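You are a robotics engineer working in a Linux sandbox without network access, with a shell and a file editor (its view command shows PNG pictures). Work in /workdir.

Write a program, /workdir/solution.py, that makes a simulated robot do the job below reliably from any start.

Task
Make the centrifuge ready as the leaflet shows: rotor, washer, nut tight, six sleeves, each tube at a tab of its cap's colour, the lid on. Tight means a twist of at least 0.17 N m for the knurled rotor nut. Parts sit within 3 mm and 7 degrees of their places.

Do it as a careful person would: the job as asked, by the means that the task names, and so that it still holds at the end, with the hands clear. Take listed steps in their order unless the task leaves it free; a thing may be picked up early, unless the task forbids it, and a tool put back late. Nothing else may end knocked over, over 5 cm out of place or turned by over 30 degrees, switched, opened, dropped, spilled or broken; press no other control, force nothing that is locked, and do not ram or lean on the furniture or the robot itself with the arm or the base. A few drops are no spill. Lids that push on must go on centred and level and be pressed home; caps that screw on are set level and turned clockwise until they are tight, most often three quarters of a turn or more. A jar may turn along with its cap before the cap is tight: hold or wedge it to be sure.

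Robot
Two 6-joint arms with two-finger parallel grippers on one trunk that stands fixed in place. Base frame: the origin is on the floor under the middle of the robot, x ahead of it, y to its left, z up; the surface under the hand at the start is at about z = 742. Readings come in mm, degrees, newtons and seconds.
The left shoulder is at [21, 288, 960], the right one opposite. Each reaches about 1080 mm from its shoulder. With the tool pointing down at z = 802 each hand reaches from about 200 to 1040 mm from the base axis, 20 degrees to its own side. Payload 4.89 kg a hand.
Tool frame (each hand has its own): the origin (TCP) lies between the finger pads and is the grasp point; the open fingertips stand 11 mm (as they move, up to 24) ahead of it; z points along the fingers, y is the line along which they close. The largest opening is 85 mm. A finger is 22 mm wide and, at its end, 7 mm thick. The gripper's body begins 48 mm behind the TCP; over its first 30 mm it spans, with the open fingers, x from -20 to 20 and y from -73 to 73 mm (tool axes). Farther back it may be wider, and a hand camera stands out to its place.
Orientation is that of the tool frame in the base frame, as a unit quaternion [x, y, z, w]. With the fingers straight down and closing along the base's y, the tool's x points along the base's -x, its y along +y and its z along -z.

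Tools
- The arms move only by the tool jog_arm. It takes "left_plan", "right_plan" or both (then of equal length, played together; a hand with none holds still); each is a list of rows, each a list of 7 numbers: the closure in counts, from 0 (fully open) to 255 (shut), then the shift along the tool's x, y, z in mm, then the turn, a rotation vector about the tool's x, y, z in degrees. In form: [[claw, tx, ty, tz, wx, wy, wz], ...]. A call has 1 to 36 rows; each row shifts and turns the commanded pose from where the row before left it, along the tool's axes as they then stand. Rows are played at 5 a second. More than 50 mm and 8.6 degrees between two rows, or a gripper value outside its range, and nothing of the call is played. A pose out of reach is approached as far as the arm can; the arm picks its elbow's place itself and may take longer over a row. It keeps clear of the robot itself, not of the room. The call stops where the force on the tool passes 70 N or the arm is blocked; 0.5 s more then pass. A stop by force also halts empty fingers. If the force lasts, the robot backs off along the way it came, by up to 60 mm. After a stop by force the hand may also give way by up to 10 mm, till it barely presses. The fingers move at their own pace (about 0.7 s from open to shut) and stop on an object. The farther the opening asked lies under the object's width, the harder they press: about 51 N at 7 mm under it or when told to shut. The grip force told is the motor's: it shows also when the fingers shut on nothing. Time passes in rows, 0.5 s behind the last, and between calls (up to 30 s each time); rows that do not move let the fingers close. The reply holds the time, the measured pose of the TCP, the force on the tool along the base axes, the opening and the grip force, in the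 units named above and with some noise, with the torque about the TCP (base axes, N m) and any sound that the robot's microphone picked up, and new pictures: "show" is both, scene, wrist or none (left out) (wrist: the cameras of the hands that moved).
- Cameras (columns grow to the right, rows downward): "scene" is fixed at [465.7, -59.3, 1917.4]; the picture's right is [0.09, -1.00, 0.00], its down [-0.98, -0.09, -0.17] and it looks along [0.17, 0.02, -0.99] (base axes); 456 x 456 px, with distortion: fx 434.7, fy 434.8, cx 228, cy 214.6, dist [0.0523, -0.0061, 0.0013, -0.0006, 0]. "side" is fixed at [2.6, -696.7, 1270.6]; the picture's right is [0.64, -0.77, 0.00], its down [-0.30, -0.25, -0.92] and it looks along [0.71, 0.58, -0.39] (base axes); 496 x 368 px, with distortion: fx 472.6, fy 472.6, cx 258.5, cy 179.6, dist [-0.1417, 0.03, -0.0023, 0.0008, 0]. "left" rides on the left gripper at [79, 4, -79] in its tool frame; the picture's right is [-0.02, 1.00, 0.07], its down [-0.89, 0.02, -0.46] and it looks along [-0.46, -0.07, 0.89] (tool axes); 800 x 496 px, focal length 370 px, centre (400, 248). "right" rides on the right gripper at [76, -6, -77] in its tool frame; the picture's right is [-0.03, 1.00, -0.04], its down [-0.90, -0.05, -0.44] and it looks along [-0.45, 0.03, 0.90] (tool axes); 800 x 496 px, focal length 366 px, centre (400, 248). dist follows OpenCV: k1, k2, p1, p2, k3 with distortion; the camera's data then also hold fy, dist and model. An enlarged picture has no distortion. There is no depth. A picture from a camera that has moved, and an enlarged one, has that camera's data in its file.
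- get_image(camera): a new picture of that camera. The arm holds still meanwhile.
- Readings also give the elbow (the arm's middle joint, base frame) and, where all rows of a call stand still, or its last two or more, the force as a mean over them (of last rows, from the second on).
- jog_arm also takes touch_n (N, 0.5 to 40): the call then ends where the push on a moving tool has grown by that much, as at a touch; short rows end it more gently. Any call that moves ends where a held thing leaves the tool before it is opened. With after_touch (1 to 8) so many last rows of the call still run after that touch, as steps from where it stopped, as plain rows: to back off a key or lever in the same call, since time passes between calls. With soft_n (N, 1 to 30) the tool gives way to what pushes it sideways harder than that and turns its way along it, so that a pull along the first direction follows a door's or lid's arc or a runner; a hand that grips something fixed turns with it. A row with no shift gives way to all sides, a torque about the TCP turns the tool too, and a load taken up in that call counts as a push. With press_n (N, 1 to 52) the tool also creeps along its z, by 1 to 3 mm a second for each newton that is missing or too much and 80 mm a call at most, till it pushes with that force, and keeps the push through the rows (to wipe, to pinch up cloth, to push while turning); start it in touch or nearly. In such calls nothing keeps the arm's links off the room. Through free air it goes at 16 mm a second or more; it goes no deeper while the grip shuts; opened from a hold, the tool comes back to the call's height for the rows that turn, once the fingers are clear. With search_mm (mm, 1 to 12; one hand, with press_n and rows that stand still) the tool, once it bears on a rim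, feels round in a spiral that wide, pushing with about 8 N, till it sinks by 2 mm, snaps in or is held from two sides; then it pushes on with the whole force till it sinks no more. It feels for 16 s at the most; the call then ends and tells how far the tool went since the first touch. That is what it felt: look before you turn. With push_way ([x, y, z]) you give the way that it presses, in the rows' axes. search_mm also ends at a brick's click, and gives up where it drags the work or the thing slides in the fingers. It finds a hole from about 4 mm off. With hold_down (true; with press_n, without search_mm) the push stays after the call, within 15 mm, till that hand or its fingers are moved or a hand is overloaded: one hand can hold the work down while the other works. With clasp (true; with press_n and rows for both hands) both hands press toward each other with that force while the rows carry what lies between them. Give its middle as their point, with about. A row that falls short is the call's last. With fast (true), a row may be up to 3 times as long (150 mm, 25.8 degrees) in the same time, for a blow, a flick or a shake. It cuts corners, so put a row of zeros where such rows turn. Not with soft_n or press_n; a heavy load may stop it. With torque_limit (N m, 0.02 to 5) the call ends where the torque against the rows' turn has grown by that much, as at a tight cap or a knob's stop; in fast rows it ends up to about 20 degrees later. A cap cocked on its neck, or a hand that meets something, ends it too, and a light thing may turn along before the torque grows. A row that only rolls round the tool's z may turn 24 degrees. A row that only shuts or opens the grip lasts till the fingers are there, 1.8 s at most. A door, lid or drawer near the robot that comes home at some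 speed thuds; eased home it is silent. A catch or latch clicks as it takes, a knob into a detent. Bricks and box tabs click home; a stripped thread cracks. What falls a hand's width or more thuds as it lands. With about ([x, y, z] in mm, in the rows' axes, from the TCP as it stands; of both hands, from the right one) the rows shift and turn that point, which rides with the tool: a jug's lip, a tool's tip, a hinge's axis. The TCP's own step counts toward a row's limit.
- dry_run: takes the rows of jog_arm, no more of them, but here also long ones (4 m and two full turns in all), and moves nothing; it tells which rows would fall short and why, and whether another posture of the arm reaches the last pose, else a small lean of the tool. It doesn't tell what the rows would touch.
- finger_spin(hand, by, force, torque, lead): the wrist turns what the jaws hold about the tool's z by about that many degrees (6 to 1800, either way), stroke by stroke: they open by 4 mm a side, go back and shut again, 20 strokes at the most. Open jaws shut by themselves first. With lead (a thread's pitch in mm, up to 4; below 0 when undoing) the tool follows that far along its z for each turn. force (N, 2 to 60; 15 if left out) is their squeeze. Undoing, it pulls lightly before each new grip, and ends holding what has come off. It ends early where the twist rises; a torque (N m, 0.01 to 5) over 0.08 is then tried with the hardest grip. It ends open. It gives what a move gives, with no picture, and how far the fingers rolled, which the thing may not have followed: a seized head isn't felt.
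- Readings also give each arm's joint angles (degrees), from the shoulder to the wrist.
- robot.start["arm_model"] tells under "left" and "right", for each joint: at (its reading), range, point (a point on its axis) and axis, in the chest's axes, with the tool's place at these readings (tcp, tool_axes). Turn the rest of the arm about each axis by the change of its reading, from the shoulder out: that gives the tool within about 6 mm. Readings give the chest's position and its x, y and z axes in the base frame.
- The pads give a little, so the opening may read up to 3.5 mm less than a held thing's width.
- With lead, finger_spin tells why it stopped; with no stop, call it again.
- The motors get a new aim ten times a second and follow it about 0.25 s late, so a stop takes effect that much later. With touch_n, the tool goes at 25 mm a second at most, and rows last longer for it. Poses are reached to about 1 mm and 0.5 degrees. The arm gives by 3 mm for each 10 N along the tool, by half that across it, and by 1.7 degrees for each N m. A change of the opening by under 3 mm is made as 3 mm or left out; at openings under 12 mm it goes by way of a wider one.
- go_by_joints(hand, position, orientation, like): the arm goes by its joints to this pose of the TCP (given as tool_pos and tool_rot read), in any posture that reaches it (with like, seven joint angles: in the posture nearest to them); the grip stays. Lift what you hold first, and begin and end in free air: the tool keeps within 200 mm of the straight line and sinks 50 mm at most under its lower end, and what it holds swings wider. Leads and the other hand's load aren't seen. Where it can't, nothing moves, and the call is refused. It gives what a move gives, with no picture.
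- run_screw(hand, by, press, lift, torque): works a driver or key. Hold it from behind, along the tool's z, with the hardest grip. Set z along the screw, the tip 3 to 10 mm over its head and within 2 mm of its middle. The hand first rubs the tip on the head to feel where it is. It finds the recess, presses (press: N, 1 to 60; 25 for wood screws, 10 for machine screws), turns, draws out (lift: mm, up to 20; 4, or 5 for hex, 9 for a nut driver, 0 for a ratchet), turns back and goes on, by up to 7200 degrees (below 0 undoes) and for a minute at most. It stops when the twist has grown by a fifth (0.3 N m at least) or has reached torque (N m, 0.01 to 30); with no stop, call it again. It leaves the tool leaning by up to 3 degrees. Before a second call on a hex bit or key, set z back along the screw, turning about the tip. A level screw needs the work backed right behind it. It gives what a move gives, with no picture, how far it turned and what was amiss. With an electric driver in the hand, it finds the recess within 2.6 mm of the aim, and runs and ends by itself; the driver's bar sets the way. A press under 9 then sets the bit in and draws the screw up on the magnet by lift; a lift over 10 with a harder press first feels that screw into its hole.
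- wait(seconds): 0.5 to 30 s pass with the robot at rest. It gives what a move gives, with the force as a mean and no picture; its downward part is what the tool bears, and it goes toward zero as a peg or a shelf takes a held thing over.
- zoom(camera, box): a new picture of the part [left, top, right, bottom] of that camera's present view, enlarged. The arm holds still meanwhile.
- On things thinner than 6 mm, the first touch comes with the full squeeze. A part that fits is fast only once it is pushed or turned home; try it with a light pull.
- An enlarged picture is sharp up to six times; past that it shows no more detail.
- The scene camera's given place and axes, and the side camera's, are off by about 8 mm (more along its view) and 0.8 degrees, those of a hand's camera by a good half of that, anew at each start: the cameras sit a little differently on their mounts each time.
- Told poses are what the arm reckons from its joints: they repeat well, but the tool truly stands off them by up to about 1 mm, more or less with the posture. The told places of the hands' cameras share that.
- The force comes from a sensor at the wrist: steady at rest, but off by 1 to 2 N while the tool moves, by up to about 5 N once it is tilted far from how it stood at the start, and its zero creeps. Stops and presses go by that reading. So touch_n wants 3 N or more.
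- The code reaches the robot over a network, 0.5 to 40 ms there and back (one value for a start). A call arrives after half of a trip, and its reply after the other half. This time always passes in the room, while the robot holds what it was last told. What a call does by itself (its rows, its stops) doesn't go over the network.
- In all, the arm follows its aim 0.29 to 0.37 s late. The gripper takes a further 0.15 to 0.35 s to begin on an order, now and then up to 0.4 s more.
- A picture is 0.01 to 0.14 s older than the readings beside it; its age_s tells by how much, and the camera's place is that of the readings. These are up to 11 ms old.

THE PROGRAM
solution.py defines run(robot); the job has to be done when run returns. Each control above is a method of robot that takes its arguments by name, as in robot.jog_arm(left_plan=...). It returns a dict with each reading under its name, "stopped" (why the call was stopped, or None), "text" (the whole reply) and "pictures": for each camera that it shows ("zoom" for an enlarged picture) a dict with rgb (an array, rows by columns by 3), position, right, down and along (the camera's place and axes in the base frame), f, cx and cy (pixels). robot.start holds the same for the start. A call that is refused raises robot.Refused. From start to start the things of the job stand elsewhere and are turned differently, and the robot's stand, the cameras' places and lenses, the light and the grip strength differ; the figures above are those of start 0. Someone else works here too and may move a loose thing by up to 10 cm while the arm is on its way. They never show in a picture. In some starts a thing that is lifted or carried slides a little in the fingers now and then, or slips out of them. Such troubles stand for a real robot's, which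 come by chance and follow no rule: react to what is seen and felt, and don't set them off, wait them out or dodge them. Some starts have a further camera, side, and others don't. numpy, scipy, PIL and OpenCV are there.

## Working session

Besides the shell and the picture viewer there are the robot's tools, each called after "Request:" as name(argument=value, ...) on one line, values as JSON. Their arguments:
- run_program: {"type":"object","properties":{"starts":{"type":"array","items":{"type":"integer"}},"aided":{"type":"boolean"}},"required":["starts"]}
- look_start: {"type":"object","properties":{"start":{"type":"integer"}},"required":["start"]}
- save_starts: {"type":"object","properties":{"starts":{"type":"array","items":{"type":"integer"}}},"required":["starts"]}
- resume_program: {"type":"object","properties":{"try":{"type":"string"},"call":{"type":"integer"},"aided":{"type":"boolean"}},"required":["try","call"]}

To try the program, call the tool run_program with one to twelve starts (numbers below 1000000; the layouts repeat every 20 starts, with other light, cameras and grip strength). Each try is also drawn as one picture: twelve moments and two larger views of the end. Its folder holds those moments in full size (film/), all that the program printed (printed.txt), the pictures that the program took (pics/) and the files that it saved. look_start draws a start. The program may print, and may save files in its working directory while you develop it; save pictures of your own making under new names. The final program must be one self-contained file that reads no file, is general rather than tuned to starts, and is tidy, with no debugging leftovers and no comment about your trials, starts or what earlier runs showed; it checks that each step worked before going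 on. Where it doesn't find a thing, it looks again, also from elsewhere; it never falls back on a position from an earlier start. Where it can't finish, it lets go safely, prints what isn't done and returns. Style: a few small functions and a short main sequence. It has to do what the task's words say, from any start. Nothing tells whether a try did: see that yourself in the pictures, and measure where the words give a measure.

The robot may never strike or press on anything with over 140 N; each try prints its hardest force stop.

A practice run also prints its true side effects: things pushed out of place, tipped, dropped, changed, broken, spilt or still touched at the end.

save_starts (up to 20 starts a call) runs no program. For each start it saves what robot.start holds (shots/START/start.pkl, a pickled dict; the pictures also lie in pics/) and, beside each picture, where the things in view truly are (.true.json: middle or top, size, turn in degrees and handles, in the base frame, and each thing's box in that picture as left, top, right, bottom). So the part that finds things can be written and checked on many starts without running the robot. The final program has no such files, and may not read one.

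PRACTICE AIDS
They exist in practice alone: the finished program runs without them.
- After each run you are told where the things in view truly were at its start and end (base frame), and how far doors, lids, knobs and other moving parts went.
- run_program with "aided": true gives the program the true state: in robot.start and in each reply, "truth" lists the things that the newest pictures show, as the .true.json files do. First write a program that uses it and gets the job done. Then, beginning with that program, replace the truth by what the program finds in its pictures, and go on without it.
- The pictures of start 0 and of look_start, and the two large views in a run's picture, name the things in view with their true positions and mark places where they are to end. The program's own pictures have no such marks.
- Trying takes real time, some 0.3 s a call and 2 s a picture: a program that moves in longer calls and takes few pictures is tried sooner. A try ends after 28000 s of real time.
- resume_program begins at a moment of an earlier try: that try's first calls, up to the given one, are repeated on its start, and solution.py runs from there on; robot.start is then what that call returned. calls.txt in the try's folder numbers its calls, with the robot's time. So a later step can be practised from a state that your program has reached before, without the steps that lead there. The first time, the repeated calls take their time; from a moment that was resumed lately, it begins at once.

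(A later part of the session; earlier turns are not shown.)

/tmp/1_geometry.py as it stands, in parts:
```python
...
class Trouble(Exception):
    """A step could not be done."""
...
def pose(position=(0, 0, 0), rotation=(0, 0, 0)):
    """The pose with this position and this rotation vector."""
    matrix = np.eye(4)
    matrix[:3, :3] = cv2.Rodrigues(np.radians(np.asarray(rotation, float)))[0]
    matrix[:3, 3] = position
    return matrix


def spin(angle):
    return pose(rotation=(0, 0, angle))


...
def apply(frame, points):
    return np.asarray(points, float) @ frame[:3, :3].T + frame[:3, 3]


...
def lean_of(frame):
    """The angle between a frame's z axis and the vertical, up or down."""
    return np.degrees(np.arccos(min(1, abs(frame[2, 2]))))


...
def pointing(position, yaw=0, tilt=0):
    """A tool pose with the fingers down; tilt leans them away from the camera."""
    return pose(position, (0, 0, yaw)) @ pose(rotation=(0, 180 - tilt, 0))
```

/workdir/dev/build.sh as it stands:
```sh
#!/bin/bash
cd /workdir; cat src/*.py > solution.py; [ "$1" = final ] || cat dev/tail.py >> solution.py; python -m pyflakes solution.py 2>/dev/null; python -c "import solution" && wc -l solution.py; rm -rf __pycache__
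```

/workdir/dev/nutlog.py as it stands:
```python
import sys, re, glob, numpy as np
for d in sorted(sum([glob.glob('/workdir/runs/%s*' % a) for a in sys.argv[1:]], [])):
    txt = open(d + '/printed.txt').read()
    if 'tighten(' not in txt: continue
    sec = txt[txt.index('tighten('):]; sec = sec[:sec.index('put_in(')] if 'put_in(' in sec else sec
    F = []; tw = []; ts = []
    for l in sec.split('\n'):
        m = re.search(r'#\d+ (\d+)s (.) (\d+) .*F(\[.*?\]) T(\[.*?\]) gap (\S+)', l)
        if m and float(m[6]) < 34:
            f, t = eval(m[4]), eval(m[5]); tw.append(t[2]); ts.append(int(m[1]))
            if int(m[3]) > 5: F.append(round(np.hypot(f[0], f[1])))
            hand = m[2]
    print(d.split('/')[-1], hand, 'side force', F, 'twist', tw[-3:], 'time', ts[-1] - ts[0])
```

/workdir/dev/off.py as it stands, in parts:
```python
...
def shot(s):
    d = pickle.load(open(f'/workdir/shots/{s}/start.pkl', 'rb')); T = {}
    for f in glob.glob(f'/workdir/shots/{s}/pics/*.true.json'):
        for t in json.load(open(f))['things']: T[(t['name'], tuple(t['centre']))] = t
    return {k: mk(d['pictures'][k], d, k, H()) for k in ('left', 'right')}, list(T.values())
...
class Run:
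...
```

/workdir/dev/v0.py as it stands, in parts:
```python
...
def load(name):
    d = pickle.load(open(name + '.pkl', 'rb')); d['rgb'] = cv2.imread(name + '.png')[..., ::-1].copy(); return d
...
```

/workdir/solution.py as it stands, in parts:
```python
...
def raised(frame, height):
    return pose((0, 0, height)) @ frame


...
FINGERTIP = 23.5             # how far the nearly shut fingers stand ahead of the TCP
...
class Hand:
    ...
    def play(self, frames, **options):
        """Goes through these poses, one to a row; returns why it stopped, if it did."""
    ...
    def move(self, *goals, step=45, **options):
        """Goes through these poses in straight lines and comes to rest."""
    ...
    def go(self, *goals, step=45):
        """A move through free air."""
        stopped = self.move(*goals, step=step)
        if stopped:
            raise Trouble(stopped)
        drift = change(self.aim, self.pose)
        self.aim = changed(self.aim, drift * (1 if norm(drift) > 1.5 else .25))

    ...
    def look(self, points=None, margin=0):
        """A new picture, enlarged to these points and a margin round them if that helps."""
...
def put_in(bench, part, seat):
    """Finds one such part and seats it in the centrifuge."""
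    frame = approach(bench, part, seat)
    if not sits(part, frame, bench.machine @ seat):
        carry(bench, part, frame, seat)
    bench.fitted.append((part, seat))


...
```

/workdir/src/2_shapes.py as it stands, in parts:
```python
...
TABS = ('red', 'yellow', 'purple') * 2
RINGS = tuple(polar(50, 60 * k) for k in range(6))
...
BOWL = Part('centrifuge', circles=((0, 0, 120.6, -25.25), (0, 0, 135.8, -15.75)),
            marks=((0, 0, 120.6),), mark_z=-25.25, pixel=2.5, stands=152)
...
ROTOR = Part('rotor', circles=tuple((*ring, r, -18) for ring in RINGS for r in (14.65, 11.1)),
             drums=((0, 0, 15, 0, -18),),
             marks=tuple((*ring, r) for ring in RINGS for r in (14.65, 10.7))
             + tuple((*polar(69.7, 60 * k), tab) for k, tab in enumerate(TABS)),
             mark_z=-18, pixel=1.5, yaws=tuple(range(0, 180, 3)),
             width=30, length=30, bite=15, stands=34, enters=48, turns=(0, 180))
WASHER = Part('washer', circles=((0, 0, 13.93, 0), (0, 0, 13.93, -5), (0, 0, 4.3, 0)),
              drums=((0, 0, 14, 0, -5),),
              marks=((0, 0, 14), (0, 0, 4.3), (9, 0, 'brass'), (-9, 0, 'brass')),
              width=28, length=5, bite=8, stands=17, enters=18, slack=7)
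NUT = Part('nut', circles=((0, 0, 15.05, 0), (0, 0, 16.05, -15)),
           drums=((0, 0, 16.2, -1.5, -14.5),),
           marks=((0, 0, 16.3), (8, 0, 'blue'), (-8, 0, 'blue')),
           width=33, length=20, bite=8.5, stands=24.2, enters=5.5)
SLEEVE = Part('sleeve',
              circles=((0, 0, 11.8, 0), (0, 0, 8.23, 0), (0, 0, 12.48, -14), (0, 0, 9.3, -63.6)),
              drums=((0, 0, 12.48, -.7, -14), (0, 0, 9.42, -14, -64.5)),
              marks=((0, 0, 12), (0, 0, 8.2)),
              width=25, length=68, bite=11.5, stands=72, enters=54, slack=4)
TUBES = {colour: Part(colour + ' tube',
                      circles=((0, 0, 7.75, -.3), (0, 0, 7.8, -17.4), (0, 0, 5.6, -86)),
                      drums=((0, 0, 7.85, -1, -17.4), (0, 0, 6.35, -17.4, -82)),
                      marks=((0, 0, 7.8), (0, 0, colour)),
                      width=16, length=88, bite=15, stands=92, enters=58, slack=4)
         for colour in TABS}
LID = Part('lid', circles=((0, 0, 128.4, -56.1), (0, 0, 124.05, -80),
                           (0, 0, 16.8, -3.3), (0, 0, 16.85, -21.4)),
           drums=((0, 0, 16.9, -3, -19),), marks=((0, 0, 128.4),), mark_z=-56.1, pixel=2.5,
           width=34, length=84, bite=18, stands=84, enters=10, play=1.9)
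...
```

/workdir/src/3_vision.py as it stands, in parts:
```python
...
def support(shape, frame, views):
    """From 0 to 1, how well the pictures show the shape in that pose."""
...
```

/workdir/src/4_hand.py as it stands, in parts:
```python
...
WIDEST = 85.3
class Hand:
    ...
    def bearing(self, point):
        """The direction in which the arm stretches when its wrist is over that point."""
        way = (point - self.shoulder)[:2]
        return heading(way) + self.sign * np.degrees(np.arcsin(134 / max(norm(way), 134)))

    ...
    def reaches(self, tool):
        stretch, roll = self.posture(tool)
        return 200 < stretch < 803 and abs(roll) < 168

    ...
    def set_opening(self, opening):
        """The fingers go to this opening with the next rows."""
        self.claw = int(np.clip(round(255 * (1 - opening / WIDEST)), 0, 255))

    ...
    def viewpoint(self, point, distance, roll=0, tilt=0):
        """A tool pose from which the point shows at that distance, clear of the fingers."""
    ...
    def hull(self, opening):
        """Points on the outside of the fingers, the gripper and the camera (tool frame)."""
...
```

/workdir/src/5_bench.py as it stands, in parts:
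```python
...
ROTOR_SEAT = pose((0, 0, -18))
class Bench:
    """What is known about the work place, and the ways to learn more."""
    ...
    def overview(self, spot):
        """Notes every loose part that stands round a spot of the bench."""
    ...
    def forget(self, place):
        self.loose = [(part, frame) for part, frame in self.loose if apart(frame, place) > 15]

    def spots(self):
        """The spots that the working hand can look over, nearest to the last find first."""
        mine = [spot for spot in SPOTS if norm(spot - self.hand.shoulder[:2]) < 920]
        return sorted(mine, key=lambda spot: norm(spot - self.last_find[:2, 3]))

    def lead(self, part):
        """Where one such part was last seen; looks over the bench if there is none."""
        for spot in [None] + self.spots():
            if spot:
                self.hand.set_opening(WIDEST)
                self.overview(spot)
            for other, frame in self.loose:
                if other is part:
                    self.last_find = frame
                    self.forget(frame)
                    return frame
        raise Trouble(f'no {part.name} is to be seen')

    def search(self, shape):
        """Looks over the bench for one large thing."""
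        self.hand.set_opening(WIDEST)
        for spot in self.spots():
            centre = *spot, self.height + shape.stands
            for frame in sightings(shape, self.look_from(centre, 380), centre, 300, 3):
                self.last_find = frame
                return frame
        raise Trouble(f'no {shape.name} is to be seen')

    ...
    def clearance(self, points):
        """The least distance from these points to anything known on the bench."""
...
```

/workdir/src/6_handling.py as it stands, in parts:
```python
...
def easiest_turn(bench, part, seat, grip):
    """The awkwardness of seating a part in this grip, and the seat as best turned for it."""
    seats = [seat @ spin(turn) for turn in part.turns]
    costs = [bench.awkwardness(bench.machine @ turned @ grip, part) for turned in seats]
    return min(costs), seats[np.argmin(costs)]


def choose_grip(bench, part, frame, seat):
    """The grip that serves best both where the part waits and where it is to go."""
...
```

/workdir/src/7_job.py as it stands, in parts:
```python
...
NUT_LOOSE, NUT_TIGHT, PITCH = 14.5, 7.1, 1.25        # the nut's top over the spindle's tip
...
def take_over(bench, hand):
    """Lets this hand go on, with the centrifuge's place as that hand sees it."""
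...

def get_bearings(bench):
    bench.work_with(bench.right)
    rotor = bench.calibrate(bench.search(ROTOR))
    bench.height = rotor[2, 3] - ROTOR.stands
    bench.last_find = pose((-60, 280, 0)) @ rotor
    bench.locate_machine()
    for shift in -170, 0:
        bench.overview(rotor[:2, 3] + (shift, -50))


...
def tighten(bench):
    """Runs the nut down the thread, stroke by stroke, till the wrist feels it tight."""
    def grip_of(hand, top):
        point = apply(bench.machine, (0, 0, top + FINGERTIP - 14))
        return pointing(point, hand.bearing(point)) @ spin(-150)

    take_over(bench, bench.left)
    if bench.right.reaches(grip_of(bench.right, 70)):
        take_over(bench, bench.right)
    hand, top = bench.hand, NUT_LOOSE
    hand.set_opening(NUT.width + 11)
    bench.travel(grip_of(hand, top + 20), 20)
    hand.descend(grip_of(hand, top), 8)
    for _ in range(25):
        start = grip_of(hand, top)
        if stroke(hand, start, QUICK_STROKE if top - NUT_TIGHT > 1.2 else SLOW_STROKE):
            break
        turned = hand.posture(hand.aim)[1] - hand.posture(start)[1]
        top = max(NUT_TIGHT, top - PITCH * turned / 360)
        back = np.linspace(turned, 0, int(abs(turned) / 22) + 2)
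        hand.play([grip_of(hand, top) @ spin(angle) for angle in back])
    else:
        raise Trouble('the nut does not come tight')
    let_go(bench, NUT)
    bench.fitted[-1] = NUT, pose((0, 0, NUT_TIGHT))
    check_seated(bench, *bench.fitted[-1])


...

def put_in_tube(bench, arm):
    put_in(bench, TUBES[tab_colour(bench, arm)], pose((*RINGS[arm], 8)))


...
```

```bash
cd /workdir && cat > dev/plan_stress.py <<'EOF'
exec(open('/workdir/dev/off.py').read())
class R: pass
def layout(s):
    r = R(); r.start = pickle.load(open(f'/workdir/shots/{s}/start.pkl', 'rb')); return r, shot(s)[1]
def trial(s, M):
    r, T = layout(s); b = Bench(r); b.hand = b.right
    one = lambda n: [t for t in T if n in t['name']]
    c = one('benchtop')[0]; b.height = c['centre'][2] - 76
    piv = pose((*c['centre'][:2], 0)); M = piv @ M @ inv(piv)
    fr = lambda t, part: M @ pose((*t['centre'][:2], b.height + part.stands - (4 if part is SLEEVE and t['centre'][2] < b.height + 36 else 0)), (0, 0, t['yaw'] if part in (ROTOR, BOWL) else 0))
    b.machine = fr(c, BOWL) @ pose((0, 6.4, 0))
    items = [(ROTOR, fr(one('six-armed')[0], ROTOR), ROTOR_SEAT), (WASHER, fr(one('washer')[0], WASHER) @ spin(one('washer')[0]['yaw'] + 90), pose((0, 0, -13)))]
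    items.append((NUT, pose((-60, -25, 7)) @ items[1][1], pose((0, 0, NUT_LOOSE))))
    rng = np.random.default_rng(s)
    sl = one('sleeve'); rng.shuffle(sl)
    items += [(SLEEVE, fr(t, SLEEVE), pose((*RINGS[k], -22))) for k, t in enumerate(sl)]
    pool = {col: one(col + '-capped') for col in TUBES}
    items += [(TUBES[col], fr(pool[col].pop(), TUBES[col]), pose((*RINGS[k], 8))) for k, col in enumerate(TABS) if pool[col]]
    items.append((LID, fr(one('lid')[0], LID), pose((0, 0, 59))))
    b.loose = [(p, f) for p, f, _ in items]; out = []; worst = 99; tmax = 0
    for p, f, seat in items:
        b.forget(f); b.hand = b.left if p is LID else b.right
        try:
            g = choose_grip(b, p, f, seat); st = easiest_turn(b, p, seat, g)[1]
            room = [b.clearance(apply(t, b.hand.hull(p.width + 10))) for t in (f @ g, b.machine @ st @ g)]
            if min(room) < 2: out.append('%s room %.0f/%.0f tilt %.0f' % (p.name, *room, lean_of(g)))
            tmax = max(tmax, lean_of(g))
        except Trouble as e: out.append(str(e))
        b.fitted.append((p, seat))
    pt = apply(b.machine, (0, 0, 70 + 9.5))
    if not any(h.reaches(pointing(pt, h.bearing(pt)) @ spin(-150)) for h in (b.left, b.right)): out.append('NO TIGHTEN')
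    for h, pts in (b.right, [items[0][1], b.machine]), (b.left, [b.machine]):
        for P in pts:
            for d, roll, tilt in (330, 0, 22), (250, 110, 0), (250, 0, -22), (250, -110, 0):
                try: h.viewpoint(P[:3, 3], d, roll, tilt)
                except Trouble: out.append('noview')
    return b.machine[:2, 3].round(), round(tmax), out
for s, dx, dy, a in eval(sys.argv[1]):
    print(s, (dx, dy, a), *trial(s, pose((dx, dy, 0), (0, 0, a))), flush=True)
EOF
python dev/plan_stress.py "[(3,0,0,0),(3,30,0,0),(3,60,0,0),(3,20,60,0),(3,30,100,8),(18,0,0,0),(18,50,0,0),(18,80,40,0),(18,0,80,5),(13,0,0,0),(13,70,-50,0),(4,40,-80,10),(17,0,0,0),(17,-50,0,0),(17,-50,-120,0),(17,-80,100,-5),(8,-40,-50,0),(8,-60,-50,-15),(15,-40,80,0),(15,-40,100,-15),(12,-80,0,-10)]"
```

```text
3 (0, 0, 0) [795. 132.] 28 []
3 (30, 0, 0) [825. 132.] 32 []
3 (60, 0, 0) [855. 132.] 32 ['sleeve room 6/1 tilt 32', 'the sleeve is out of reach', 'sleeve room 6/1 tilt 32', 'the purple tube is out of reach']
3 (20, 60, 0) [815. 192.] 32 ['sleeve room 6/1 tilt 32', 'the sleeve is out of reach', 'sleeve room 6/1 tilt 32', 'the purple tube is out of reach']
3 (30, 100, 8) [825. 233.] 32 ['the rotor is out of reach', 'the sleeve is out of reach', 'the sleeve is out of reach', 'the sleeve is out of reach', 'the yellow tube is out of reach', 'the purple tube is out of reach', 'the red tube is out of reach']
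18 (0, 0, 0) [708. 200.] 20 []
18 (50, 0, 0) [758. 200.] 28 []
18 (80, 40, 0) [788. 240.] 28 ['the sleeve is out of reach', 'the sleeve is out of reach', 'the purple tube is out of reach', 'the red tube is out of reach']
18 (0, 80, 5) [708. 281.] 32 []
13 (0, 0, 0) [ 729. -110.] 0 []
13 (70, -50, 0) [ 799. -160.] 20 []
4 (40, -80, 10) [ 814. -137.] 20 []
17 (0, 0, 0) [588.  37.] 0 []
17 (-50, 0, 0) [538.  37.] 8 []
17 (-50, -120, 0) [538. -83.] 12 []
17 (-80, 100, -5) [508. 137.] 8 []
8 (-40, -50, 0) [ 525. -167.] 4 []
8 (-60, -50, -15) [ 504. -168.] 16 []
15 (-40, 80, 0) [493. 204.] 0 []
15 (-40, 100, -15) [493. 226.] 0 []
12 (-80, 0, -10) [518.  10.] 16 []
```

```bash
cd /workdir && python - <<'EOF'
import cv2, glob, numpy as np
ims=[]
for s in range(20):
    im=cv2.imread(glob.glob(f'shots/{s}/pics/*scene.png')[0]); im=cv2.resize(im,(400,int(400*im.shape[0]/im.shape[1])),interpolation=cv2.INTER_AREA)
    h=im.shape[0]; im=im[max(0,h//2-135):max(0,h//2-135)+240]; im=np.pad(im,((0,240-im.shape[0]),(0,0),(0,0))).copy()
    cv2.putText(im,str(s),(3,14),0,.5,(0,0,255),2); ims.append(im)
cv2.imwrite('pics/a.png',np.vstack([np.hstack(ims[i:i+4]) for i in range(0,20,4)]))
EOF
```

```text
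(no output)
```

View /workdir/pics/a.png

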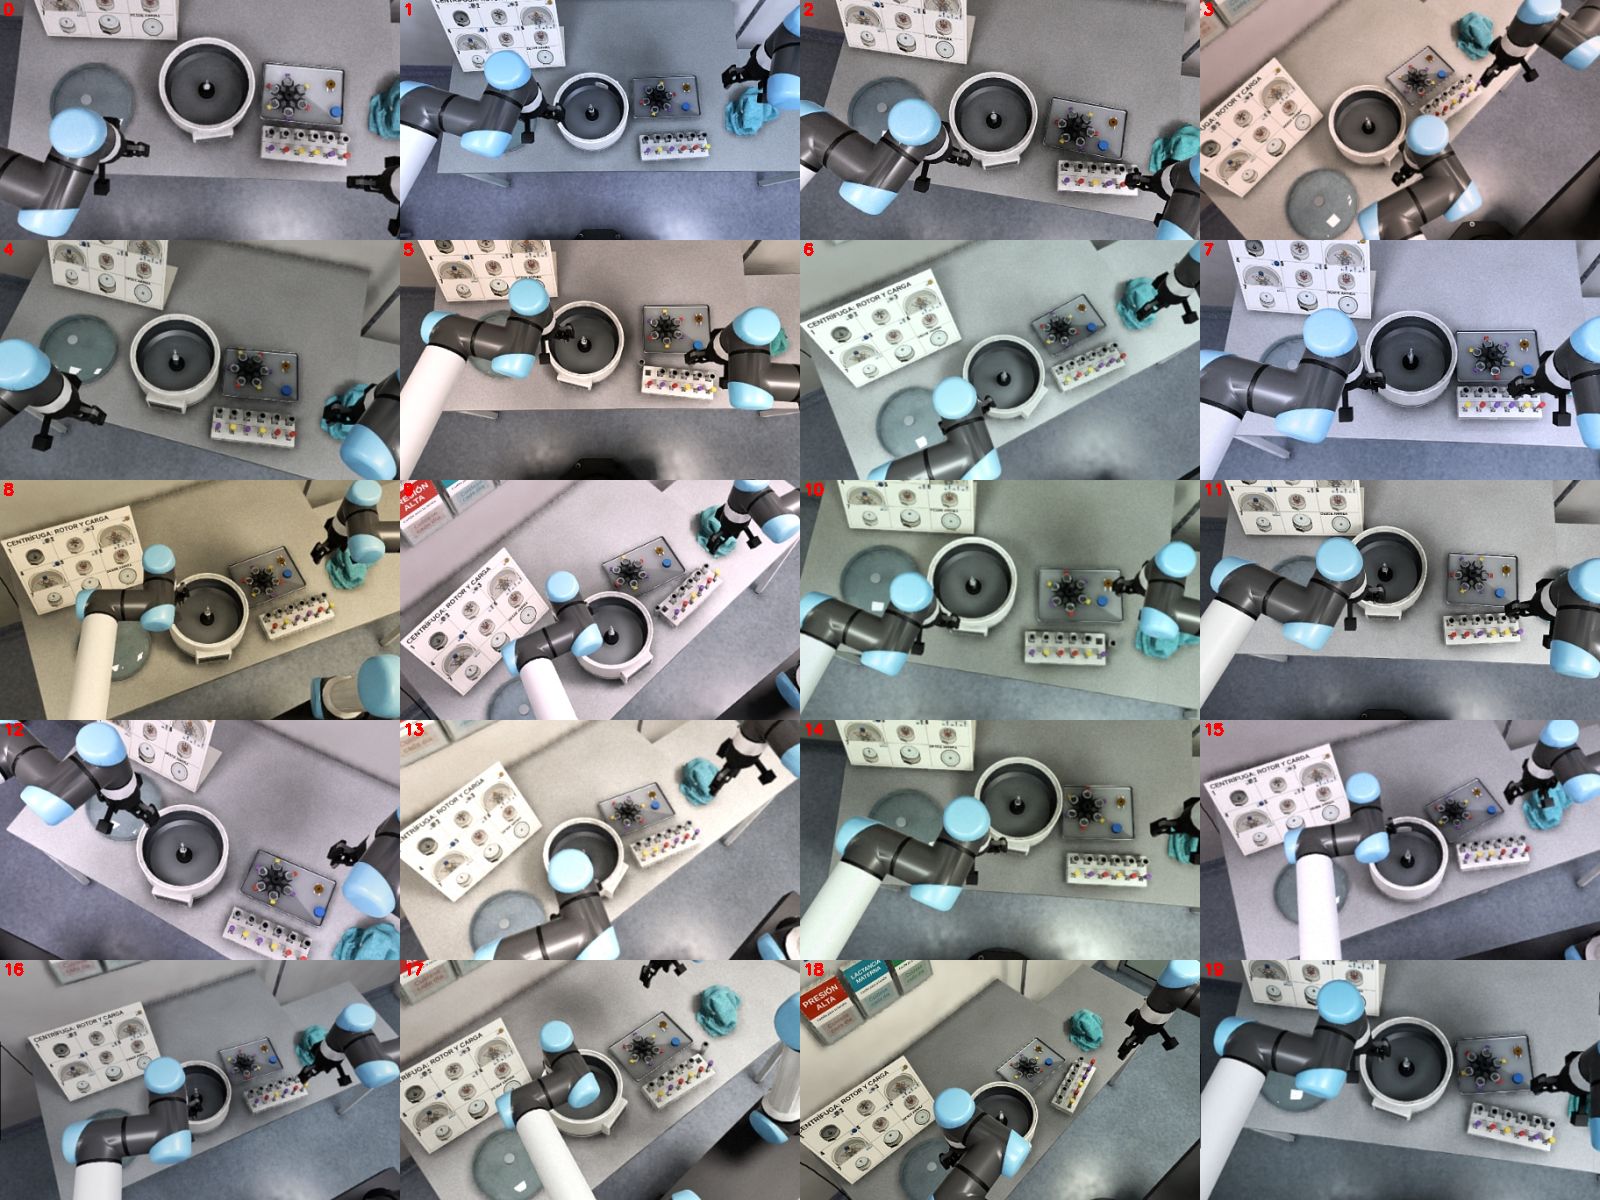

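```bash
cd /workdir && python - <<'EOF'
p='src/5_bench.py'; s=open(p).read()
old=s[s.index("    def lead(self, part):"):s.index("    def search(self, shape):")]
new='''    def lead(self, part):
        """Where the nearest such part was last seen; looks over the bench if there is none."""
        for spot in [None] + self.spots():
            if spot:
                self.hand.set_opening(WIDEST)
                self.overview(spot)
            frames = [frame for other, frame in self.loose if other is part]
            if frames:
                self.last_find = min(frames, key=lambda f: norm(f[:3, 3] - self.hand.shoulder))
                self.forget(self.last_find)
                return self.last_find
        raise Trouble(f'no {part.name} is to be seen')

'''
open('/tmp/new_lead.txt','w').write(new)
EOF
sed -e 's/^    for p, f, seat in items:/    for p, f, seat in items:\n        pt = apply(b.machine, (*seat[:2, 3], 130)); b.hand = b.left if p is LID or (p.length > 60 and not b.right.reaches(pointing(pt, b.right.bearing(pt), float(sys.argv[2])))) else b.right\n        f = min([g for q, g in b.loose if q is p], key=lambda g: norm(g[:3, 3] - b.hand.shoulder))/' -e 's/b.forget(f); b.hand = b.left if p is LID else b.right/b.forget(f)/' -e "s/if min(room) < 2: out.append('%s room %.0f\/%.0f tilt %.0f' % (p.name,/if min(room) < 2 or b.hand is b.left and p is not LID: out.append('%s %s room %.0f\/%.0f tilt %.0f' % (b.hand.side[0], p.name[:3],/" dev/plan_stress.py > dev/plan_stress2.py
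python dev/plan_stress2.py "[(3,0,0,0),(3,30,0,0),(3,60,0,0),(3,20,60,0),(3,30,100,8),(18,50,0,0),(18,80,40,0),(18,0,80,5),(2,80,0,0),(2,110,0,0),(4,110,0,0)]" 28
```

```text
3 (0, 0, 0) [795. 132.] 28 []
3 (30, 0, 0) [825. 132.] 28 ['l sle room 5/8 tilt 0', 'l pur room 10/10 tilt 8']
3 (60, 0, 0) [855. 132.] 24 ['l sle room 5/22 tilt 8', 'l sle room 5/12 tilt 12', 'l sle room 4/7 tilt 16', 'l yel room 6/18 tilt 12', 'l pur room 6/10 tilt 16', 'l red room 42/8 tilt 0']
3 (20, 60, 0) [815. 192.] 24 ['l sle room 5/21 tilt 0', 'l sle room 5/8 tilt 0', 'l sle room 5/8 tilt 0', 'l yel room 10/19 tilt 0', 'l pur room 10/11 tilt 0', 'l red room 42/8 tilt 0']
3 (30, 100, 8) [825. 233.] 32 ['the rotor is out of reach', 'l sle room 5/8 tilt 0', 'l sle room 5/21 tilt 0', 'l sle room 5/7 tilt 4', 'l sle room 5/5 tilt 12', 'l red room 10/8 tilt 0', 'l yel room 10/19 tilt 0', 'l pur room 5/10 tilt 4', 'l red room 61/8 tilt 0']
18 (50, 0, 0) [758. 200.] 28 []
18 (80, 40, 0) [788. 240.] 24 ['l sle room 7/8 tilt 0', 'l sle room 6/21 tilt 0', 'l sle room 7/8 tilt 0', 'l sle room 7/9 tilt 4', 'l yel room 7/11 tilt 0', 'l pur room 7/16 tilt 4', 'l red room 6/8 tilt 0', 'l yel room 46/11 tilt 0']
18 (0, 80, 5) [708. 281.] 24 ['l sle room 7/21 tilt 0', 'l sle room 6/8 tilt 0', 'l pur room 7/17 tilt 0', 'l red room 7/8 tilt 0']
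2 (80, 0, 0) [836.  52.] 24 []
2 (110, 0, 0) [866.  52.] 28 ['l sle room 10/8 tilt 24', 'l pur room 72/8 tilt 16', 'NO TIGHTEN']
4 (110, 0, 0) [884. -59.] 24 ['NO TIGHTEN']
```

```bash
cd /workdir && sed -i 's/f = min(\[g for q/f = (max if b.hand is b.left else max)([g for q/' dev/plan_stress2.py && python dev/plan_stress2.py "[(3,30,0,0),(3,60,0,0),(3,60,0,10),(3,20,60,0),(18,80,40,0),(2,100,0,0),(2,70,60,0),(10,90,30,0)]" 28
```

```text
3 (30, 0, 0) [825. 132.] 32 ['l sle room 4/5 tilt 32', 'l pur room 9/10 tilt 24']
3 (60, 0, 0) [855. 132.] 32 ['l sle room 1/15 tilt 32', 'l sle room 5/6 tilt 28', 'l sle room 5/7 tilt 20', 'l yel room 7/16 tilt 20', 'l pur room 36/10 tilt 28', 'l red room 5/8 tilt 4']
3 (60, 0, 10) [855. 133.] 32 ['the sleeve is out of reach', 'the sleeve is out of reach', 'l sle room 1/5 tilt 32', 'the yellow tube is out of reach', 'the purple tube is out of reach', 'l red room 8/8 tilt 12']
3 (20, 60, 0) [815. 192.] 24 ['l sle room 6/20 tilt 16', 'l sle room 6/12 tilt 12', 'l sle room 5/9 tilt 4', 'l yel room 9/19 tilt 4', 'l pur room 41/10 tilt 12', 'l red room 10/8 tilt 0']
18 (80, 40, 0) [788. 240.] 24 ['l sle room 5/9 tilt 20', 'l sle room 6/21 tilt 12', 'l sle room 7/7 tilt 4', 'l sle room 6/8 tilt 0', 'l yel room 7/11 tilt 0', 'l pur room 6/16 tilt 8', 'l red room 41/8 tilt 16', 'l yel room 61/11 tilt 0']
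2 (100, 0, 0) [856.  52.] 28 ['NO TIGHTEN']
2 (70, 60, 0) [826. 112.] 28 ['the sleeve is out of reach', 'l pur room 6/7 tilt 24']
10 (90, 30, 0) [820. 145.] 28 ['l sle room 11/6 tilt 28', 'l pur room 7/10 tilt 16']
```

```bash
cd /workdir && cat > dev/ovw.py <<'EOF'
exec(open('/workdir/dev/off.py').read())
import collections
for d in sorted(sum([glob.glob('/workdir/runs/%s*' % a) for a in sys.argv[1:]], [])):
    name = d.split('/')[-1]; R = Run(name); txt = open(d + '/printed.txt').read()
    n = int(re.search(r'put_in\(rotor.*#(\d+)', txt)[1])
    m = re.search(r'best_fit\(spindle.*?-> \(\[(.*?)\]', txt)
    b = Bench.__new__(Bench); b.machine = pose(np.array(m[1].split(), float)); b.height = b.machine[2, 3] - 152; b.loose = []
    rot = np.array(re.search(r'correct_mount\(rotor\) -> \(\[(.*?)\]', txt)[1].split(), float)
    for k, sh in (n - 2, -170), (n, 0):
        v = R(k); b.look_from = lambda *a: v; b.overview(rot[:2] + (sh, -50))
    print(name, dict(collections.Counter(p.name[:3] for p, f in b.loose)))
EOF
python dev/ovw.py 015 019
```

```text
015_start20 {'red': 2, 'yel': 2, 'pur': 2, 'rot': 1, 'was': 1, 'nut': 1, 'sle': 6}
015_start35 {'sle': 8, 'red': 2, 'yel': 3, 'pur': 2, 'rot': 1, 'was': 1, 'nut': 1}
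015_start41 {'sle': 7, 'red': 3, 'yel': 2, 'pur': 2, 'rot': 1, 'was': 1, 'nut': 1}
015_start42 {'red': 2, 'yel': 2, 'pur': 2, 'rot': 1, 'was': 1, 'nut': 1, 'sle': 6}
015_start43 {'sle': 6, 'red': 2, 'yel': 2, 'pur': 3, 'rot': 1, 'was': 1}
015_start44 {'sle': 5, 'red': 2, 'yel': 2, 'pur': 3, 'rot': 1, 'was': 1, 'nut': 1}
015_start45 {'sle': 7, 'red': 2, 'yel': 2, 'pur': 2, 'rot': 1, 'was': 1, 'nut': 1}
015_start46 {'sle': 9, 'red': 2, 'yel': 2, 'pur': 2, 'rot': 1, 'was': 1, 'nut': 1}
015_start47 {'rot': 1, 'was': 1, 'nut': 1, 'sle': 6, 'red': 2, 'yel': 2, 'pur': 2}
015_start48 {'sle': 6, 'red': 3, 'yel': 4, 'pur': 2, 'rot': 1, 'was': 1, 'nut': 1}
019_start49 {'sle': 6, 'red': 2, 'yel': 2, 'pur': 2, 'rot': 1, 'was': 1, 'nut': 1}
019_start50 {'sle': 7, 'red': 2, 'yel': 2, 'pur': 2, 'rot': 1, 'was': 1, 'nut': 1}
019_start51 {'sle': 6, 'red': 2, 'yel': 3, 'pur': 2, 'rot': 1, 'was': 1, 'nut': 1}
019_start52 {'sle': 6, 'red': 2, 'yel': 2, 'pur': 2, 'rot': 1, 'was': 1, 'nut': 1}
019_start53 {'sle': 8, 'red': 2, 'yel': 4, 'pur': 2, 'rot': 1, 'was': 1, 'nut': 1}
019_start54 {'sle': 7, 'red': 2, 'yel': 2, 'pur': 2, 'rot': 1, 'was': 1, 'nut': 1}
019_start55 {'sle': 6, 'red': 2, 'yel': 3, 'pur': 2, 'rot': 1, 'was': 1, 'nut': 1}
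019_start56 {'sle': 7, 'red': 2, 'yel': 2, 'pur': 3, 'rot': 1, 'was': 1, 'nut': 1}
019_start57 {'sle': 6, 'red': 2, 'yel': 2, 'pur': 2, 'rot': 1, 'was': 1, 'nut': 1}
019_start58 {'sle': 9, 'red': 2, 'yel': 2, 'pur': 2, 'rot': 1, 'was': 1}
019_start59 {'sle': 8, 'red': 2, 'yel': 3, 'pur': 2, 'rot': 1, 'was': 1, 'nut': 1}
019_start60 {'red': 2, 'yel': 2, 'pur': 2, 'rot': 1, 'was': 1, 'nut': 1, 'sle': 6}
```

```bash
cd /workdir && grep -c -- '-> ()' runs/019*/printed.txt | tr '\n' ' '; echo; grep -B2 -A1 -- '-> ()' runs/019*/printed.txt | grep -v '#' | cut -c1-170 | head -30
cat >> dev/ovw.py <<'EOF'
    real = [(m[1], np.array(m[2].split(), float)) for m in re.finditer(r'approach\((.*?)\) -> \[(.*?)\]', txt)]
    for i, (p, f) in enumerate(b.loose):
        dist, nm = min((norm(f[:2, 3] - q[:2]), nm) for nm, q in real)
        if dist > 8 or nm != p.name: print('     false', p.name, 'rank', sum(q is p for q, _ in b.loose[:i]), 'near', nm, round(dist), 'support %.2f' % max(support(p, f, [R(k)]) for k in (n - 2, n)))
EOF
python dev/ovw.py 019 015_start4[68] | grep false
```

```text
runs/019_start49/printed.txt:0 runs/019_start50/printed.txt:0 runs/019_start51/printed.txt:0 runs/019_start52/printed.txt:0 runs/019_start53/printed.txt:1 runs/019_start54/printed.txt:0 runs/019_start55/printed.txt:0 runs/019_start56/printed.txt:0 runs/019_start57/printed.txt:0 runs/019_start58/printed.txt:0 runs/019_start59/printed.txt:0 runs/019_start60/printed.txt:0 
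runs/019_start53/printed.txt-  choose_grip(lid, [716.6 220.6 817.9] l[0.  0.2] y0.0) -> [-0.   0.   5.5] l[0. 0.] y180.0
runs/019_start53/printed.txt:  sightings(lid, v393) -> ()
runs/019_start53/printed.txt-  sightings(lid, v394) -> ([815.3 209.6 818.1] l[0.1 0.2] y0.0)
     false sleeve rank 6 near nut 17 support 0.30
     false sleeve rank 7 near sleeve 27 support 0.47
     false sleeve rank 8 near sleeve 25 support 0.43
     false red tube rank 2 near rotor 46 support 0.21
     false yellow tube rank 2 near rotor 69 support 0.21
     false yellow tube rank 3 near nut 50 support 0.18
     false nut rank 0 near nut 12 support 0.44
     false sleeve rank 6 near nut 18 support 0.19
     false yellow tube rank 2 near rotor 44 support 0.24
     false sleeve rank 6 near sleeve 26 support 0.53
     false sleeve rank 7 near nut 19 support 0.26
     false yellow tube rank 2 near nut 47 support 0.28
     false yellow tube rank 3 near rotor 48 support 0.11
     false sleeve rank 6 near nut 17 support 0.29
     false yellow tube rank 2 near rotor 64 support 0.21
     false sleeve rank 6 near nut 20 support 0.22
     false purple tube rank 2 near rotor 64 support 0.17
     false sleeve rank 6 near nut 6 support 0.26
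     false sleeve rank 7 near nut 14 support 0.29
     false sleeve rank 8 near sleeve 27 support 0.43
     false sleeve rank 6 near nut 17 support 0.23
     false sleeve rank 7 near sleeve 27 support 0.37
     false yellow tube rank 2 near nut 51 support 0.23
```

```bash
cd /workdir && python - <<'EOF'
p='src/7_job.py'; s=open(p).read()
s=s.replace('''def get_bearings(bench):''','''def choose_hand(bench, spot, tilt):
    """The right hand works at a spot of the rotor if it gets there with no more than this tilt."""
    point = apply(bench.machine, (*spot, 130))
    near = bench.right.reaches(pointing(point, bench.right.bearing(point), tilt))
    take_over(bench, bench.right if near else bench.left)


def get_bearings(bench):''')
s=s.replace('''    def grip_of(hand, top):
        point = apply(bench.machine, (0, 0, top + FINGERTIP - 14))
        return pointing(point, hand.bearing(point)) @ spin(-150)

    take_over(bench, bench.left)
    if bench.right.reaches(grip_of(bench.right, 70)):
        take_over(bench, bench.right)
    hand, top = bench.hand, NUT_LOOSE
''','''    def grip_of(top):
        point = apply(bench.machine, (0, 0, top + FINGERTIP - 14))
        return pointing(point, hand.bearing(point)) @ spin(-150)

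    take_over(bench, bench.left)         # its camera is calibrated while the rotor is bare
    choose_hand(bench, (0, 0), tilt=0)
    hand, top = bench.hand, NUT_LOOSE
''')
s=s.replace('grip_of(hand, top','grip_of(top')
s=s.replace('''    take_over(bench, bench.right)
    put_in(bench, SLEEVE''','''    choose_hand(bench, RINGS[arm], tilt=28)
    put_in(bench, SLEEVE''')
s=s.replace('''def put_in_tube(bench, arm):
''','''def put_in_tube(bench, arm):
    choose_hand(bench, RINGS[arm], tilt=28)
''')
open(p,'w').write(s)
EOF
dev/build.sh && sed -i 's/tilt=28)/tilt=10)/' solution.py && cat >> solution.py <<'EOF'

_lid = put_on_lid
def put_on_lid(bench):
    _lid(bench)
    hand = bench.hand; hand.look()
    p = apply(bench.machine, (0, 0, 59 + FINGERTIP)); tool = pointing(p, hand.bearing(p))
    hand.set_opening(4); hand.go(raised(tool, 15)); hand.look()
    hand.move(raised(tool, -15), step=1.5, touch_n=40); hand.look()
    hand.play([hand.aim] * 5, press_n=52); hand.look()
    hand.go(raised(tool, 80)); hand.look()
EOF
grep -n "tilt=10" solution.py
```

```text
1169 solution.py
1057:    choose_hand(bench, RINGS[arm], tilt=10)
1073:    choose_hand(bench, RINGS[arm], tilt=10)
```

Request:
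run_program(starts=[43,38,48,52], aided=true)

```text
start 43: the program ran to its end; ended at 529 s after 337 calls; force stops 0; side effects: none; picture: runs/020_start43/film.png
truly, at the start (base frame, mm): benchtop centrifuge middle [789.0, 131.0, 824.0], turned -81.0 degrees; six-armed rotor middle [842.0, -160.0, 767.0], turned 159.0 degrees; rotor washer middle [883.0, -273.0, 762.0], turned 89.0 degrees; tube sleeve middle [709.0, -91.0, 786.0], turned 11.0 degrees; red-capped sample tube middle [657.0, -131.0, 796.0], turned 150.0 degrees; tube sleeve middle [706.0, -134.0, 786.0], turned 4.0 degrees; yellow-capped sample tube middle [655.0, -174.0, 796.0], turned 111.0 degrees; tube sleeve middle [704.0, -177.0, 786.0], turned 11.0 degrees; purple-capped sample tube middle [649.0, -303.0, 796.0], turned 19.0 degrees; tube sleeve middle [702.0, -220.0, 786.0], turned -57.0 degrees; red-capped sample tube middle [660.0, -88.0, 796.0], turned -71.0 degrees; tube sleeve middle [700.0, -263.0, 786.0], turned 74.0 degrees; yellow-capped sample tube middle [651.0, -260.0, 796.0], turned 106.0 degrees; tube sleeve middle [698.0, -306.0, 786.0], turned -106.0 degrees; purple-capped sample tube middle [653.0, -217.0, 796.0], turned -109.0 degrees; domed centrifuge lid middle [691.0, 437.0, 790.0], turned -64.0 degrees
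truly, at the end (base frame, mm): benchtop centrifuge middle [789.0, 131.0, 824.0], turned -81.0 degrees; six-armed rotor middle [796.0, 133.0, 867.0], turned 99.0 degrees; rotor washer middle [795.0, 132.0, 884.0], turned 110.0 degrees; tube sleeve middle [842.0, 115.0, 844.0], turned 35.0 degrees; red-capped sample tube middle [657.0, -131.0, 796.0], turned 150.0 degrees; tube sleeve middle [757.0, 101.0, 844.0], turned -35.0 degrees; yellow-capped sample tube middle [655.0, -174.0, 796.0], turned 111.0 degrees; tube sleeve middle [748.0, 150.0, 844.0], turned -25.0 degrees; purple-capped sample tube middle [649.0, -303.0, 796.0], turned 19.0 degrees; tube sleeve middle [788.0, 182.0, 844.0], turned -18.0 degrees; red-capped sample tube middle [660.0, -88.0, 796.0], turned -71.0 degrees; tube sleeve middle [830.0, -271.0, 763.0], turned 89.0 degrees; yellow-capped sample tube middle [651.0, -260.0, 796.0], turned 106.0 degrees; tube sleeve middle [804.0, 83.0, 844.0], turned -66.0 degrees; purple-capped sample tube middle [653.0, -217.0, 796.0], turned -109.0 degrees; domed centrifuge lid middle [691.0, 437.0, 790.0], turned -64.0 degrees
.......................................................................................................................................................................................................................................................................................................................................................................................................................................................................................................................................................................................................................................................................................................................................................................................................................................................................................................................................................................................................................................................................................................................................................................................................................................................................................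......................................................................................................................................................................................................................................................................................................................................................................................................................................................................................................................................................................................................................................................................................................................................................................................................................................................................................................................................................................................................................................................................................................................................................................................................................................................................
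END calls 337 sim 529 real 758 cpu 38

start 38: the program ran to its end; ended at 1067 s after 632 calls; force stops 0; side effects: none; picture: runs/020_start38/film.png
truly, at the start (base frame, mm): benchtop centrifuge middle [702.0, 202.0, 812.0], turned -107.0 degrees; six-armed rotor middle [846.0, -72.0, 755.0], turned -144.0 degrees; rotor washer middle [884.0, -184.0, 750.0], turned -88.0 degrees; tube sleeve middle [628.0, -48.0, 774.0], turned -27.0 degrees; red-capped sample tube middle [596.0, -105.0, 784.0], turned -31.0 degrees; tube sleeve middle [642.0, -89.0, 774.0], turned 29.0 degrees; yellow-capped sample tube middle [582.0, -64.0, 784.0], turned 31.0 degrees; tube sleeve middle [656.0, -129.0, 774.0], turned -32.0 degrees; purple-capped sample tube middle [638.0, -227.0, 784.0], turned 99.0 degrees; tube sleeve middle [671.0, -170.0, 774.0], turned 37.0 degrees; red-capped sample tube middle [653.0, -267.0, 784.0], turned 54.0 degrees; tube sleeve middle [685.0, -210.0, 774.0], turned 65.0 degrees; yellow-capped sample tube middle [610.0, -145.0, 784.0], turned 108.0 degrees; tube sleeve middle [699.0, -251.0, 774.0], turned 29.0 degrees; purple-capped sample tube middle [624.0, -186.0, 784.0], turned -107.0 degrees; domed centrifuge lid middle [731.0, 510.0, 778.0], turned -177.0 degrees
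truly, at the end (base frame, mm): benchtop centrifuge middle [702.0, 202.0, 812.0], turned -107.0 degrees; six-armed rotor middle [708.0, 200.0, 856.0], turned -107.0 degrees; tube sleeve middle [674.0, 237.0, 832.0], turned -89.0 degrees; red-capped sample tube middle [723.0, 249.0, 853.0], turned -3.0 degrees; tube sleeve middle [742.0, 163.0, 833.0], turned 87.0 degrees; yellow-capped sample tube middle [741.0, 163.0, 853.0], turned 44.0 degrees; tube sleeve middle [659.0, 189.0, 832.0], turned 41.0 degrees; purple-capped sample tube middle [755.0, 211.0, 853.0], turned 119.0 degrees; tube sleeve middle [722.0, 248.0, 833.0], turned 96.0 degrees; red-capped sample tube middle [693.0, 152.0, 853.0], turned 93.0 degrees; tube sleeve middle [693.0, 153.0, 832.0], turned 124.0 degrees; yellow-capped sample tube middle [674.0, 237.0, 853.0], turned 136.0 degrees; tube sleeve middle [756.0, 211.0, 833.0], turned 54.0 degrees; purple-capped sample tube middle [659.0, 189.0, 853.0], turned -33.0 degrees; domed centrifuge lid middle [710.0, 200.0, 905.0], turned 165.0 degrees; knurled rotor nut middle [708.0, 200.0, 886.0], turned 143.0 degrees
.........................................................................................................................................................................................................................................................................................................................................................................................................................................................................................................................................................................................................................................................................................................................................................................................................................................................................................................................................................................................................................................................................................................................................................................................................................................................................................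.................................................................................................................................................................................................................................................................................................................................................................................................................................................................................................................................................................................................................................................................................................................................................................................................................................................................................................................................................................................................................................................................................................................................................................................................................................................................
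END calls 632 sim 1067 real 1555 cpu 167

start 48: the program ran to its end; ended at 1054 s after 615 calls; force stops 0; side effects: none; picture: runs/020_start48/film.png
truly, at the start (base frame, mm): benchtop centrifuge middle [559.0, -115.0, 812.0], turned -108.0 degrees; six-armed rotor middle [626.0, -380.0, 755.0], turned 63.0 degrees; rotor washer middle [670.0, -486.0, 751.0], turned -113.0 degrees; tube sleeve middle [477.0, -310.0, 774.0], turned 32.0 degrees; red-capped sample tube middle [428.0, -305.0, 784.0], turned 137.0 degrees; tube sleeve middle [473.0, -353.0, 774.0], turned -50.0 degrees; yellow-capped sample tube middle [424.0, -348.0, 784.0], turned 2.0 degrees; tube sleeve middle [469.0, -395.0, 774.0], turned -4.0 degrees; purple-capped sample tube middle [416.0, -434.0, 784.0], turned -27.0 degrees; tube sleeve middle [465.0, -438.0, 774.0], turned 101.0 degrees; red-capped sample tube middle [412.0, -477.0, 784.0], turned -113.0 degrees; tube sleeve middle [461.0, -481.0, 774.0], turned -146.0 degrees; yellow-capped sample tube middle [409.0, -519.0, 784.0], turned 109.0 degrees; tube sleeve middle [457.0, -524.0, 774.0], turned -64.0 degrees; purple-capped sample tube middle [420.0, -391.0, 784.0], turned -30.0 degrees; domed centrifuge lid middle [634.0, 211.0, 778.0], turned -82.0 degrees
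truly, at the end (base frame, mm): benchtop centrifuge middle [559.0, -115.0, 812.0], turned -108.0 degrees; six-armed rotor middle [565.0, -117.0, 855.0], turned 72.0 degrees; rotor washer middle [565.0, -116.0, 872.0], turned -98.0 degrees; tube sleeve middle [581.0, -69.0, 832.0], turned 15.0 degrees; red-capped sample tube middle [549.0, -165.0, 852.0], turned 149.0 degrees; tube sleeve middle [532.0, -79.0, 832.0], turned 7.0 degrees; yellow-capped sample tube middle [532.0, -80.0, 852.0], turned 29.0 degrees; tube sleeve middle [599.0, -155.0, 832.0], turned 53.0 degrees; purple-capped sample tube middle [516.0, -127.0, 852.0], turned -1.0 degrees; tube sleeve middle [614.0, -107.0, 832.0], turned 127.0 degrees; red-capped sample tube middle [581.0, -70.0, 852.0], turned -25.0 degrees; tube sleeve middle [549.0, -164.0, 832.0], turned -58.0 degrees; yellow-capped sample tube middle [599.0, -154.0, 852.0], turned 150.0 degrees; tube sleeve middle [517.0, -127.0, 832.0], turned 23.0 degrees; purple-capped sample tube middle [614.0, -107.0, 852.0], turned -3.0 degrees; domed centrifuge lid middle [565.0, -116.0, 905.0], turned -115.0 degrees
....................................................................................................................................................................................................................................................................................................................................................................................................................................................................................................................................................................................................................................................................................................................................................................................................................................................................................................................................................................................................................................................................................................................................................................................................................................................................................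......................................................................................................................................................................................................................................................................................................................................................................................................................................................................................................................................................................................................................................................................................................................................................................................................................................................................................................................................................................................................................................................................................................................................................................................................................................................................
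END calls 615 sim 1054 real 1493 cpu 163

start 52: the program ran to its end; ended at 1040 s after 620 calls; force stops 0; side effects: none; picture: runs/020_start52/film.png
truly, at the start (base frame, mm): benchtop centrifuge middle [592.0, 10.0, 811.0], turned -78.0 degrees; six-armed rotor middle [656.0, -282.0, 754.0], turned 136.0 degrees; rotor washer middle [689.0, -416.0, 750.0], turned 90.0 degrees; tube sleeve middle [496.0, -218.0, 773.0], turned -177.0 degrees; red-capped sample tube middle [453.0, -391.0, 783.0], turned 64.0 degrees; tube sleeve middle [498.0, -261.0, 773.0], turned 86.0 degrees; yellow-capped sample tube middle [452.0, -348.0, 783.0], turned -173.0 degrees; tube sleeve middle [499.0, -304.0, 773.0], turned -112.0 degrees; purple-capped sample tube middle [450.0, -305.0, 783.0], turned 24.0 degrees; tube sleeve middle [501.0, -347.0, 773.0], turned 85.0 degrees; red-capped sample tube middle [455.0, -434.0, 783.0], turned -93.0 degrees; tube sleeve middle [502.0, -390.0, 773.0], turned 160.0 degrees; yellow-capped sample tube middle [449.0, -262.0, 783.0], turned 107.0 degrees; tube sleeve middle [504.0, -433.0, 773.0], turned 51.0 degrees; purple-capped sample tube middle [447.0, -219.0, 783.0], turned -67.0 degrees; domed centrifuge lid middle [686.0, 284.0, 777.0], turned 174.0 degrees
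truly, at the end (base frame, mm): benchtop centrifuge middle [592.0, 10.0, 811.0], turned -78.0 degrees; six-armed rotor middle [598.0, 11.0, 855.0], turned 102.0 degrees; tube sleeve middle [588.0, 60.0, 832.0], turned -179.0 degrees; red-capped sample tube middle [588.0, 61.0, 852.0], turned 135.0 degrees; tube sleeve middle [560.0, -22.0, 831.0], turned 113.0 degrees; yellow-capped sample tube middle [646.0, -5.0, 852.0], turned -132.0 degrees; tube sleeve middle [550.0, 27.0, 831.0], turned -41.0 degrees; purple-capped sample tube middle [560.0, -22.0, 852.0], turned 97.0 degrees; tube sleeve middle [608.0, -38.0, 831.0], turned -172.0 degrees; red-capped sample tube middle [608.0, -38.0, 852.0], turned -48.0 degrees; tube sleeve middle [646.0, -5.0, 832.0], turned -127.0 degrees; yellow-capped sample tube middle [550.0, 27.0, 852.0], turned -180.0 degrees; tube sleeve middle [636.0, 44.0, 832.0], turned 94.0 degrees; purple-capped sample tube middle [635.0, 45.0, 852.0], turned -54.0 degrees; domed centrifuge lid middle [600.0, 10.0, 904.0], turned 141.0 degrees; knurled rotor nut middle [598.0, 11.0, 885.0], turned -179.0 degrees
............................................................................................................................................................................................................................................................................................................................................................................................................................................................................................................................................................................................................................................................................................................................................................................................................................................................................................................................................................................................................................................................................................................................................................................................................................................................................................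..............................................................................................................................................................................................................................................................................................................................................................................................................................................................................................................................................................................................................................................................................................................................................................................................................................................................................................................................................................................................................................................................................................................................................................................................................................................................
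END calls 620 sim 1040 real 1507 cpu 156
```

```bash
cd /workdir && for s in 43 38 48 52; do echo == $s; grep -E '^(TROUBLE|Stopped|Traceback)' runs/020_start$s/printed.txt | cut -c1-150 | uniq -c; done; python dev/nutlog.py 020; n=$(grep -n "left the tool" runs/020_start43/printed.txt | tail -1 | cut -d: -f1); sed -n "$((n-14)),$((n+4))p" runs/020_start43/printed.txt | sed -E 's/ T\[[^]]*\]//' | cut -c1-200
```

```text
== 43
      1 TROUBLE the sleeve does not go in
      8 TROUBLE the sleeve is not where it was seen
      1 Stopped: the sleeve is not where it was seen. Not done: sleeve 6, tube 1, tube 2, tube 3, tube 4, tube 5, tube 6, lid
== 38
      1 TROUBLE stopped in row 3 (left hand): the held thing left the tool; the commanded pose is now the measured one
      7 TROUBLE no lid is to be seen
      1 Stopped: no lid is to be seen. Not done: lid
== 48
      1 TROUBLE stopped in row 3 (left hand): the held thing left the tool; the commanded pose is now the measured one
      7 TROUBLE no lid is to be seen
      1 Stopped: no lid is to be seen. Not done: lid
== 52
      1 TROUBLE stopped in row 3 (left hand): the held thing left the tool; the commanded pose is now the measured one
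      7 TROUBLE no lid is to be seen
      1 Stopped: no lid is to be seen. Not done: lid
020_start38 l side force [4, 3, 4, 7, 6, 4, 5, 4, 1] twist [0.26, 0.25, 0.5] time 104
020_start43 l side force [1, 0, 1, 0, 1, 1, 0, 1, 1] twist [0.21, 0.24, 0.53] time 95
020_start48 r side force [9, 3, 4, 8, 4, 5, 4, 3, 1] twist [0.08, 0.05, 0.5] time 91
020_start52 r side force [5, 6, 5, 5, 4, 4, 5, 5, 1] twist [0.19, 0.4, 0.77] time 103sed: invalid option -- '1'
Usage: sed [OPTION]... {script-only-if-no-other-script} [input-file]...

  -n, --quiet, --silent
                 suppress automatic printing of pattern space
      --debug
                 annotate program execution
  -e script, --expression=script
                 add the script to the commands to be executed
  -f script-file, --file=script-file
                 add the contents of script-file to the commands to be executed
  --follow-symlinks
                 follow symlinks when processing in place
  -i[SUFFIX], --in-place[=SUFFIX]
                 edit files in place (makes backup if SUFFIX supplied)
  -l N, --line-length=N
                 specify the desired line-wrap length for the 'l' command
  --posix
                 disable all GNU extensions.
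  -E, -r, --regexp-extended
                 use extended regular expressions in the script
                 (for portability use POSIX -E).
  -s, --separate
                 consider files as separate rather than as a single,
                 continuous long stream.
      --sandbox
                 operate in sandbox mode (disable e/r/w commands).
  -u, --unbuffered
                 load minimal amounts of data from the input files and flush
                 the output buffers more often
  -z, --null-data
                 separate lines by NUL characters
      --help     display this help and exit
      --version  output version information and exit

If no -e, --expression, -f, or --file option is given, then the first
non-option argument is taken as the sed script to interpret.  All
remaining arguments are names of input files; if no input files are
specified, then the standard input is read.

GNU sed home page: <https://www.gnu.org/software/sed/>.
General help using GNU software: <https://www.gnu.org/gethelp/>.
```

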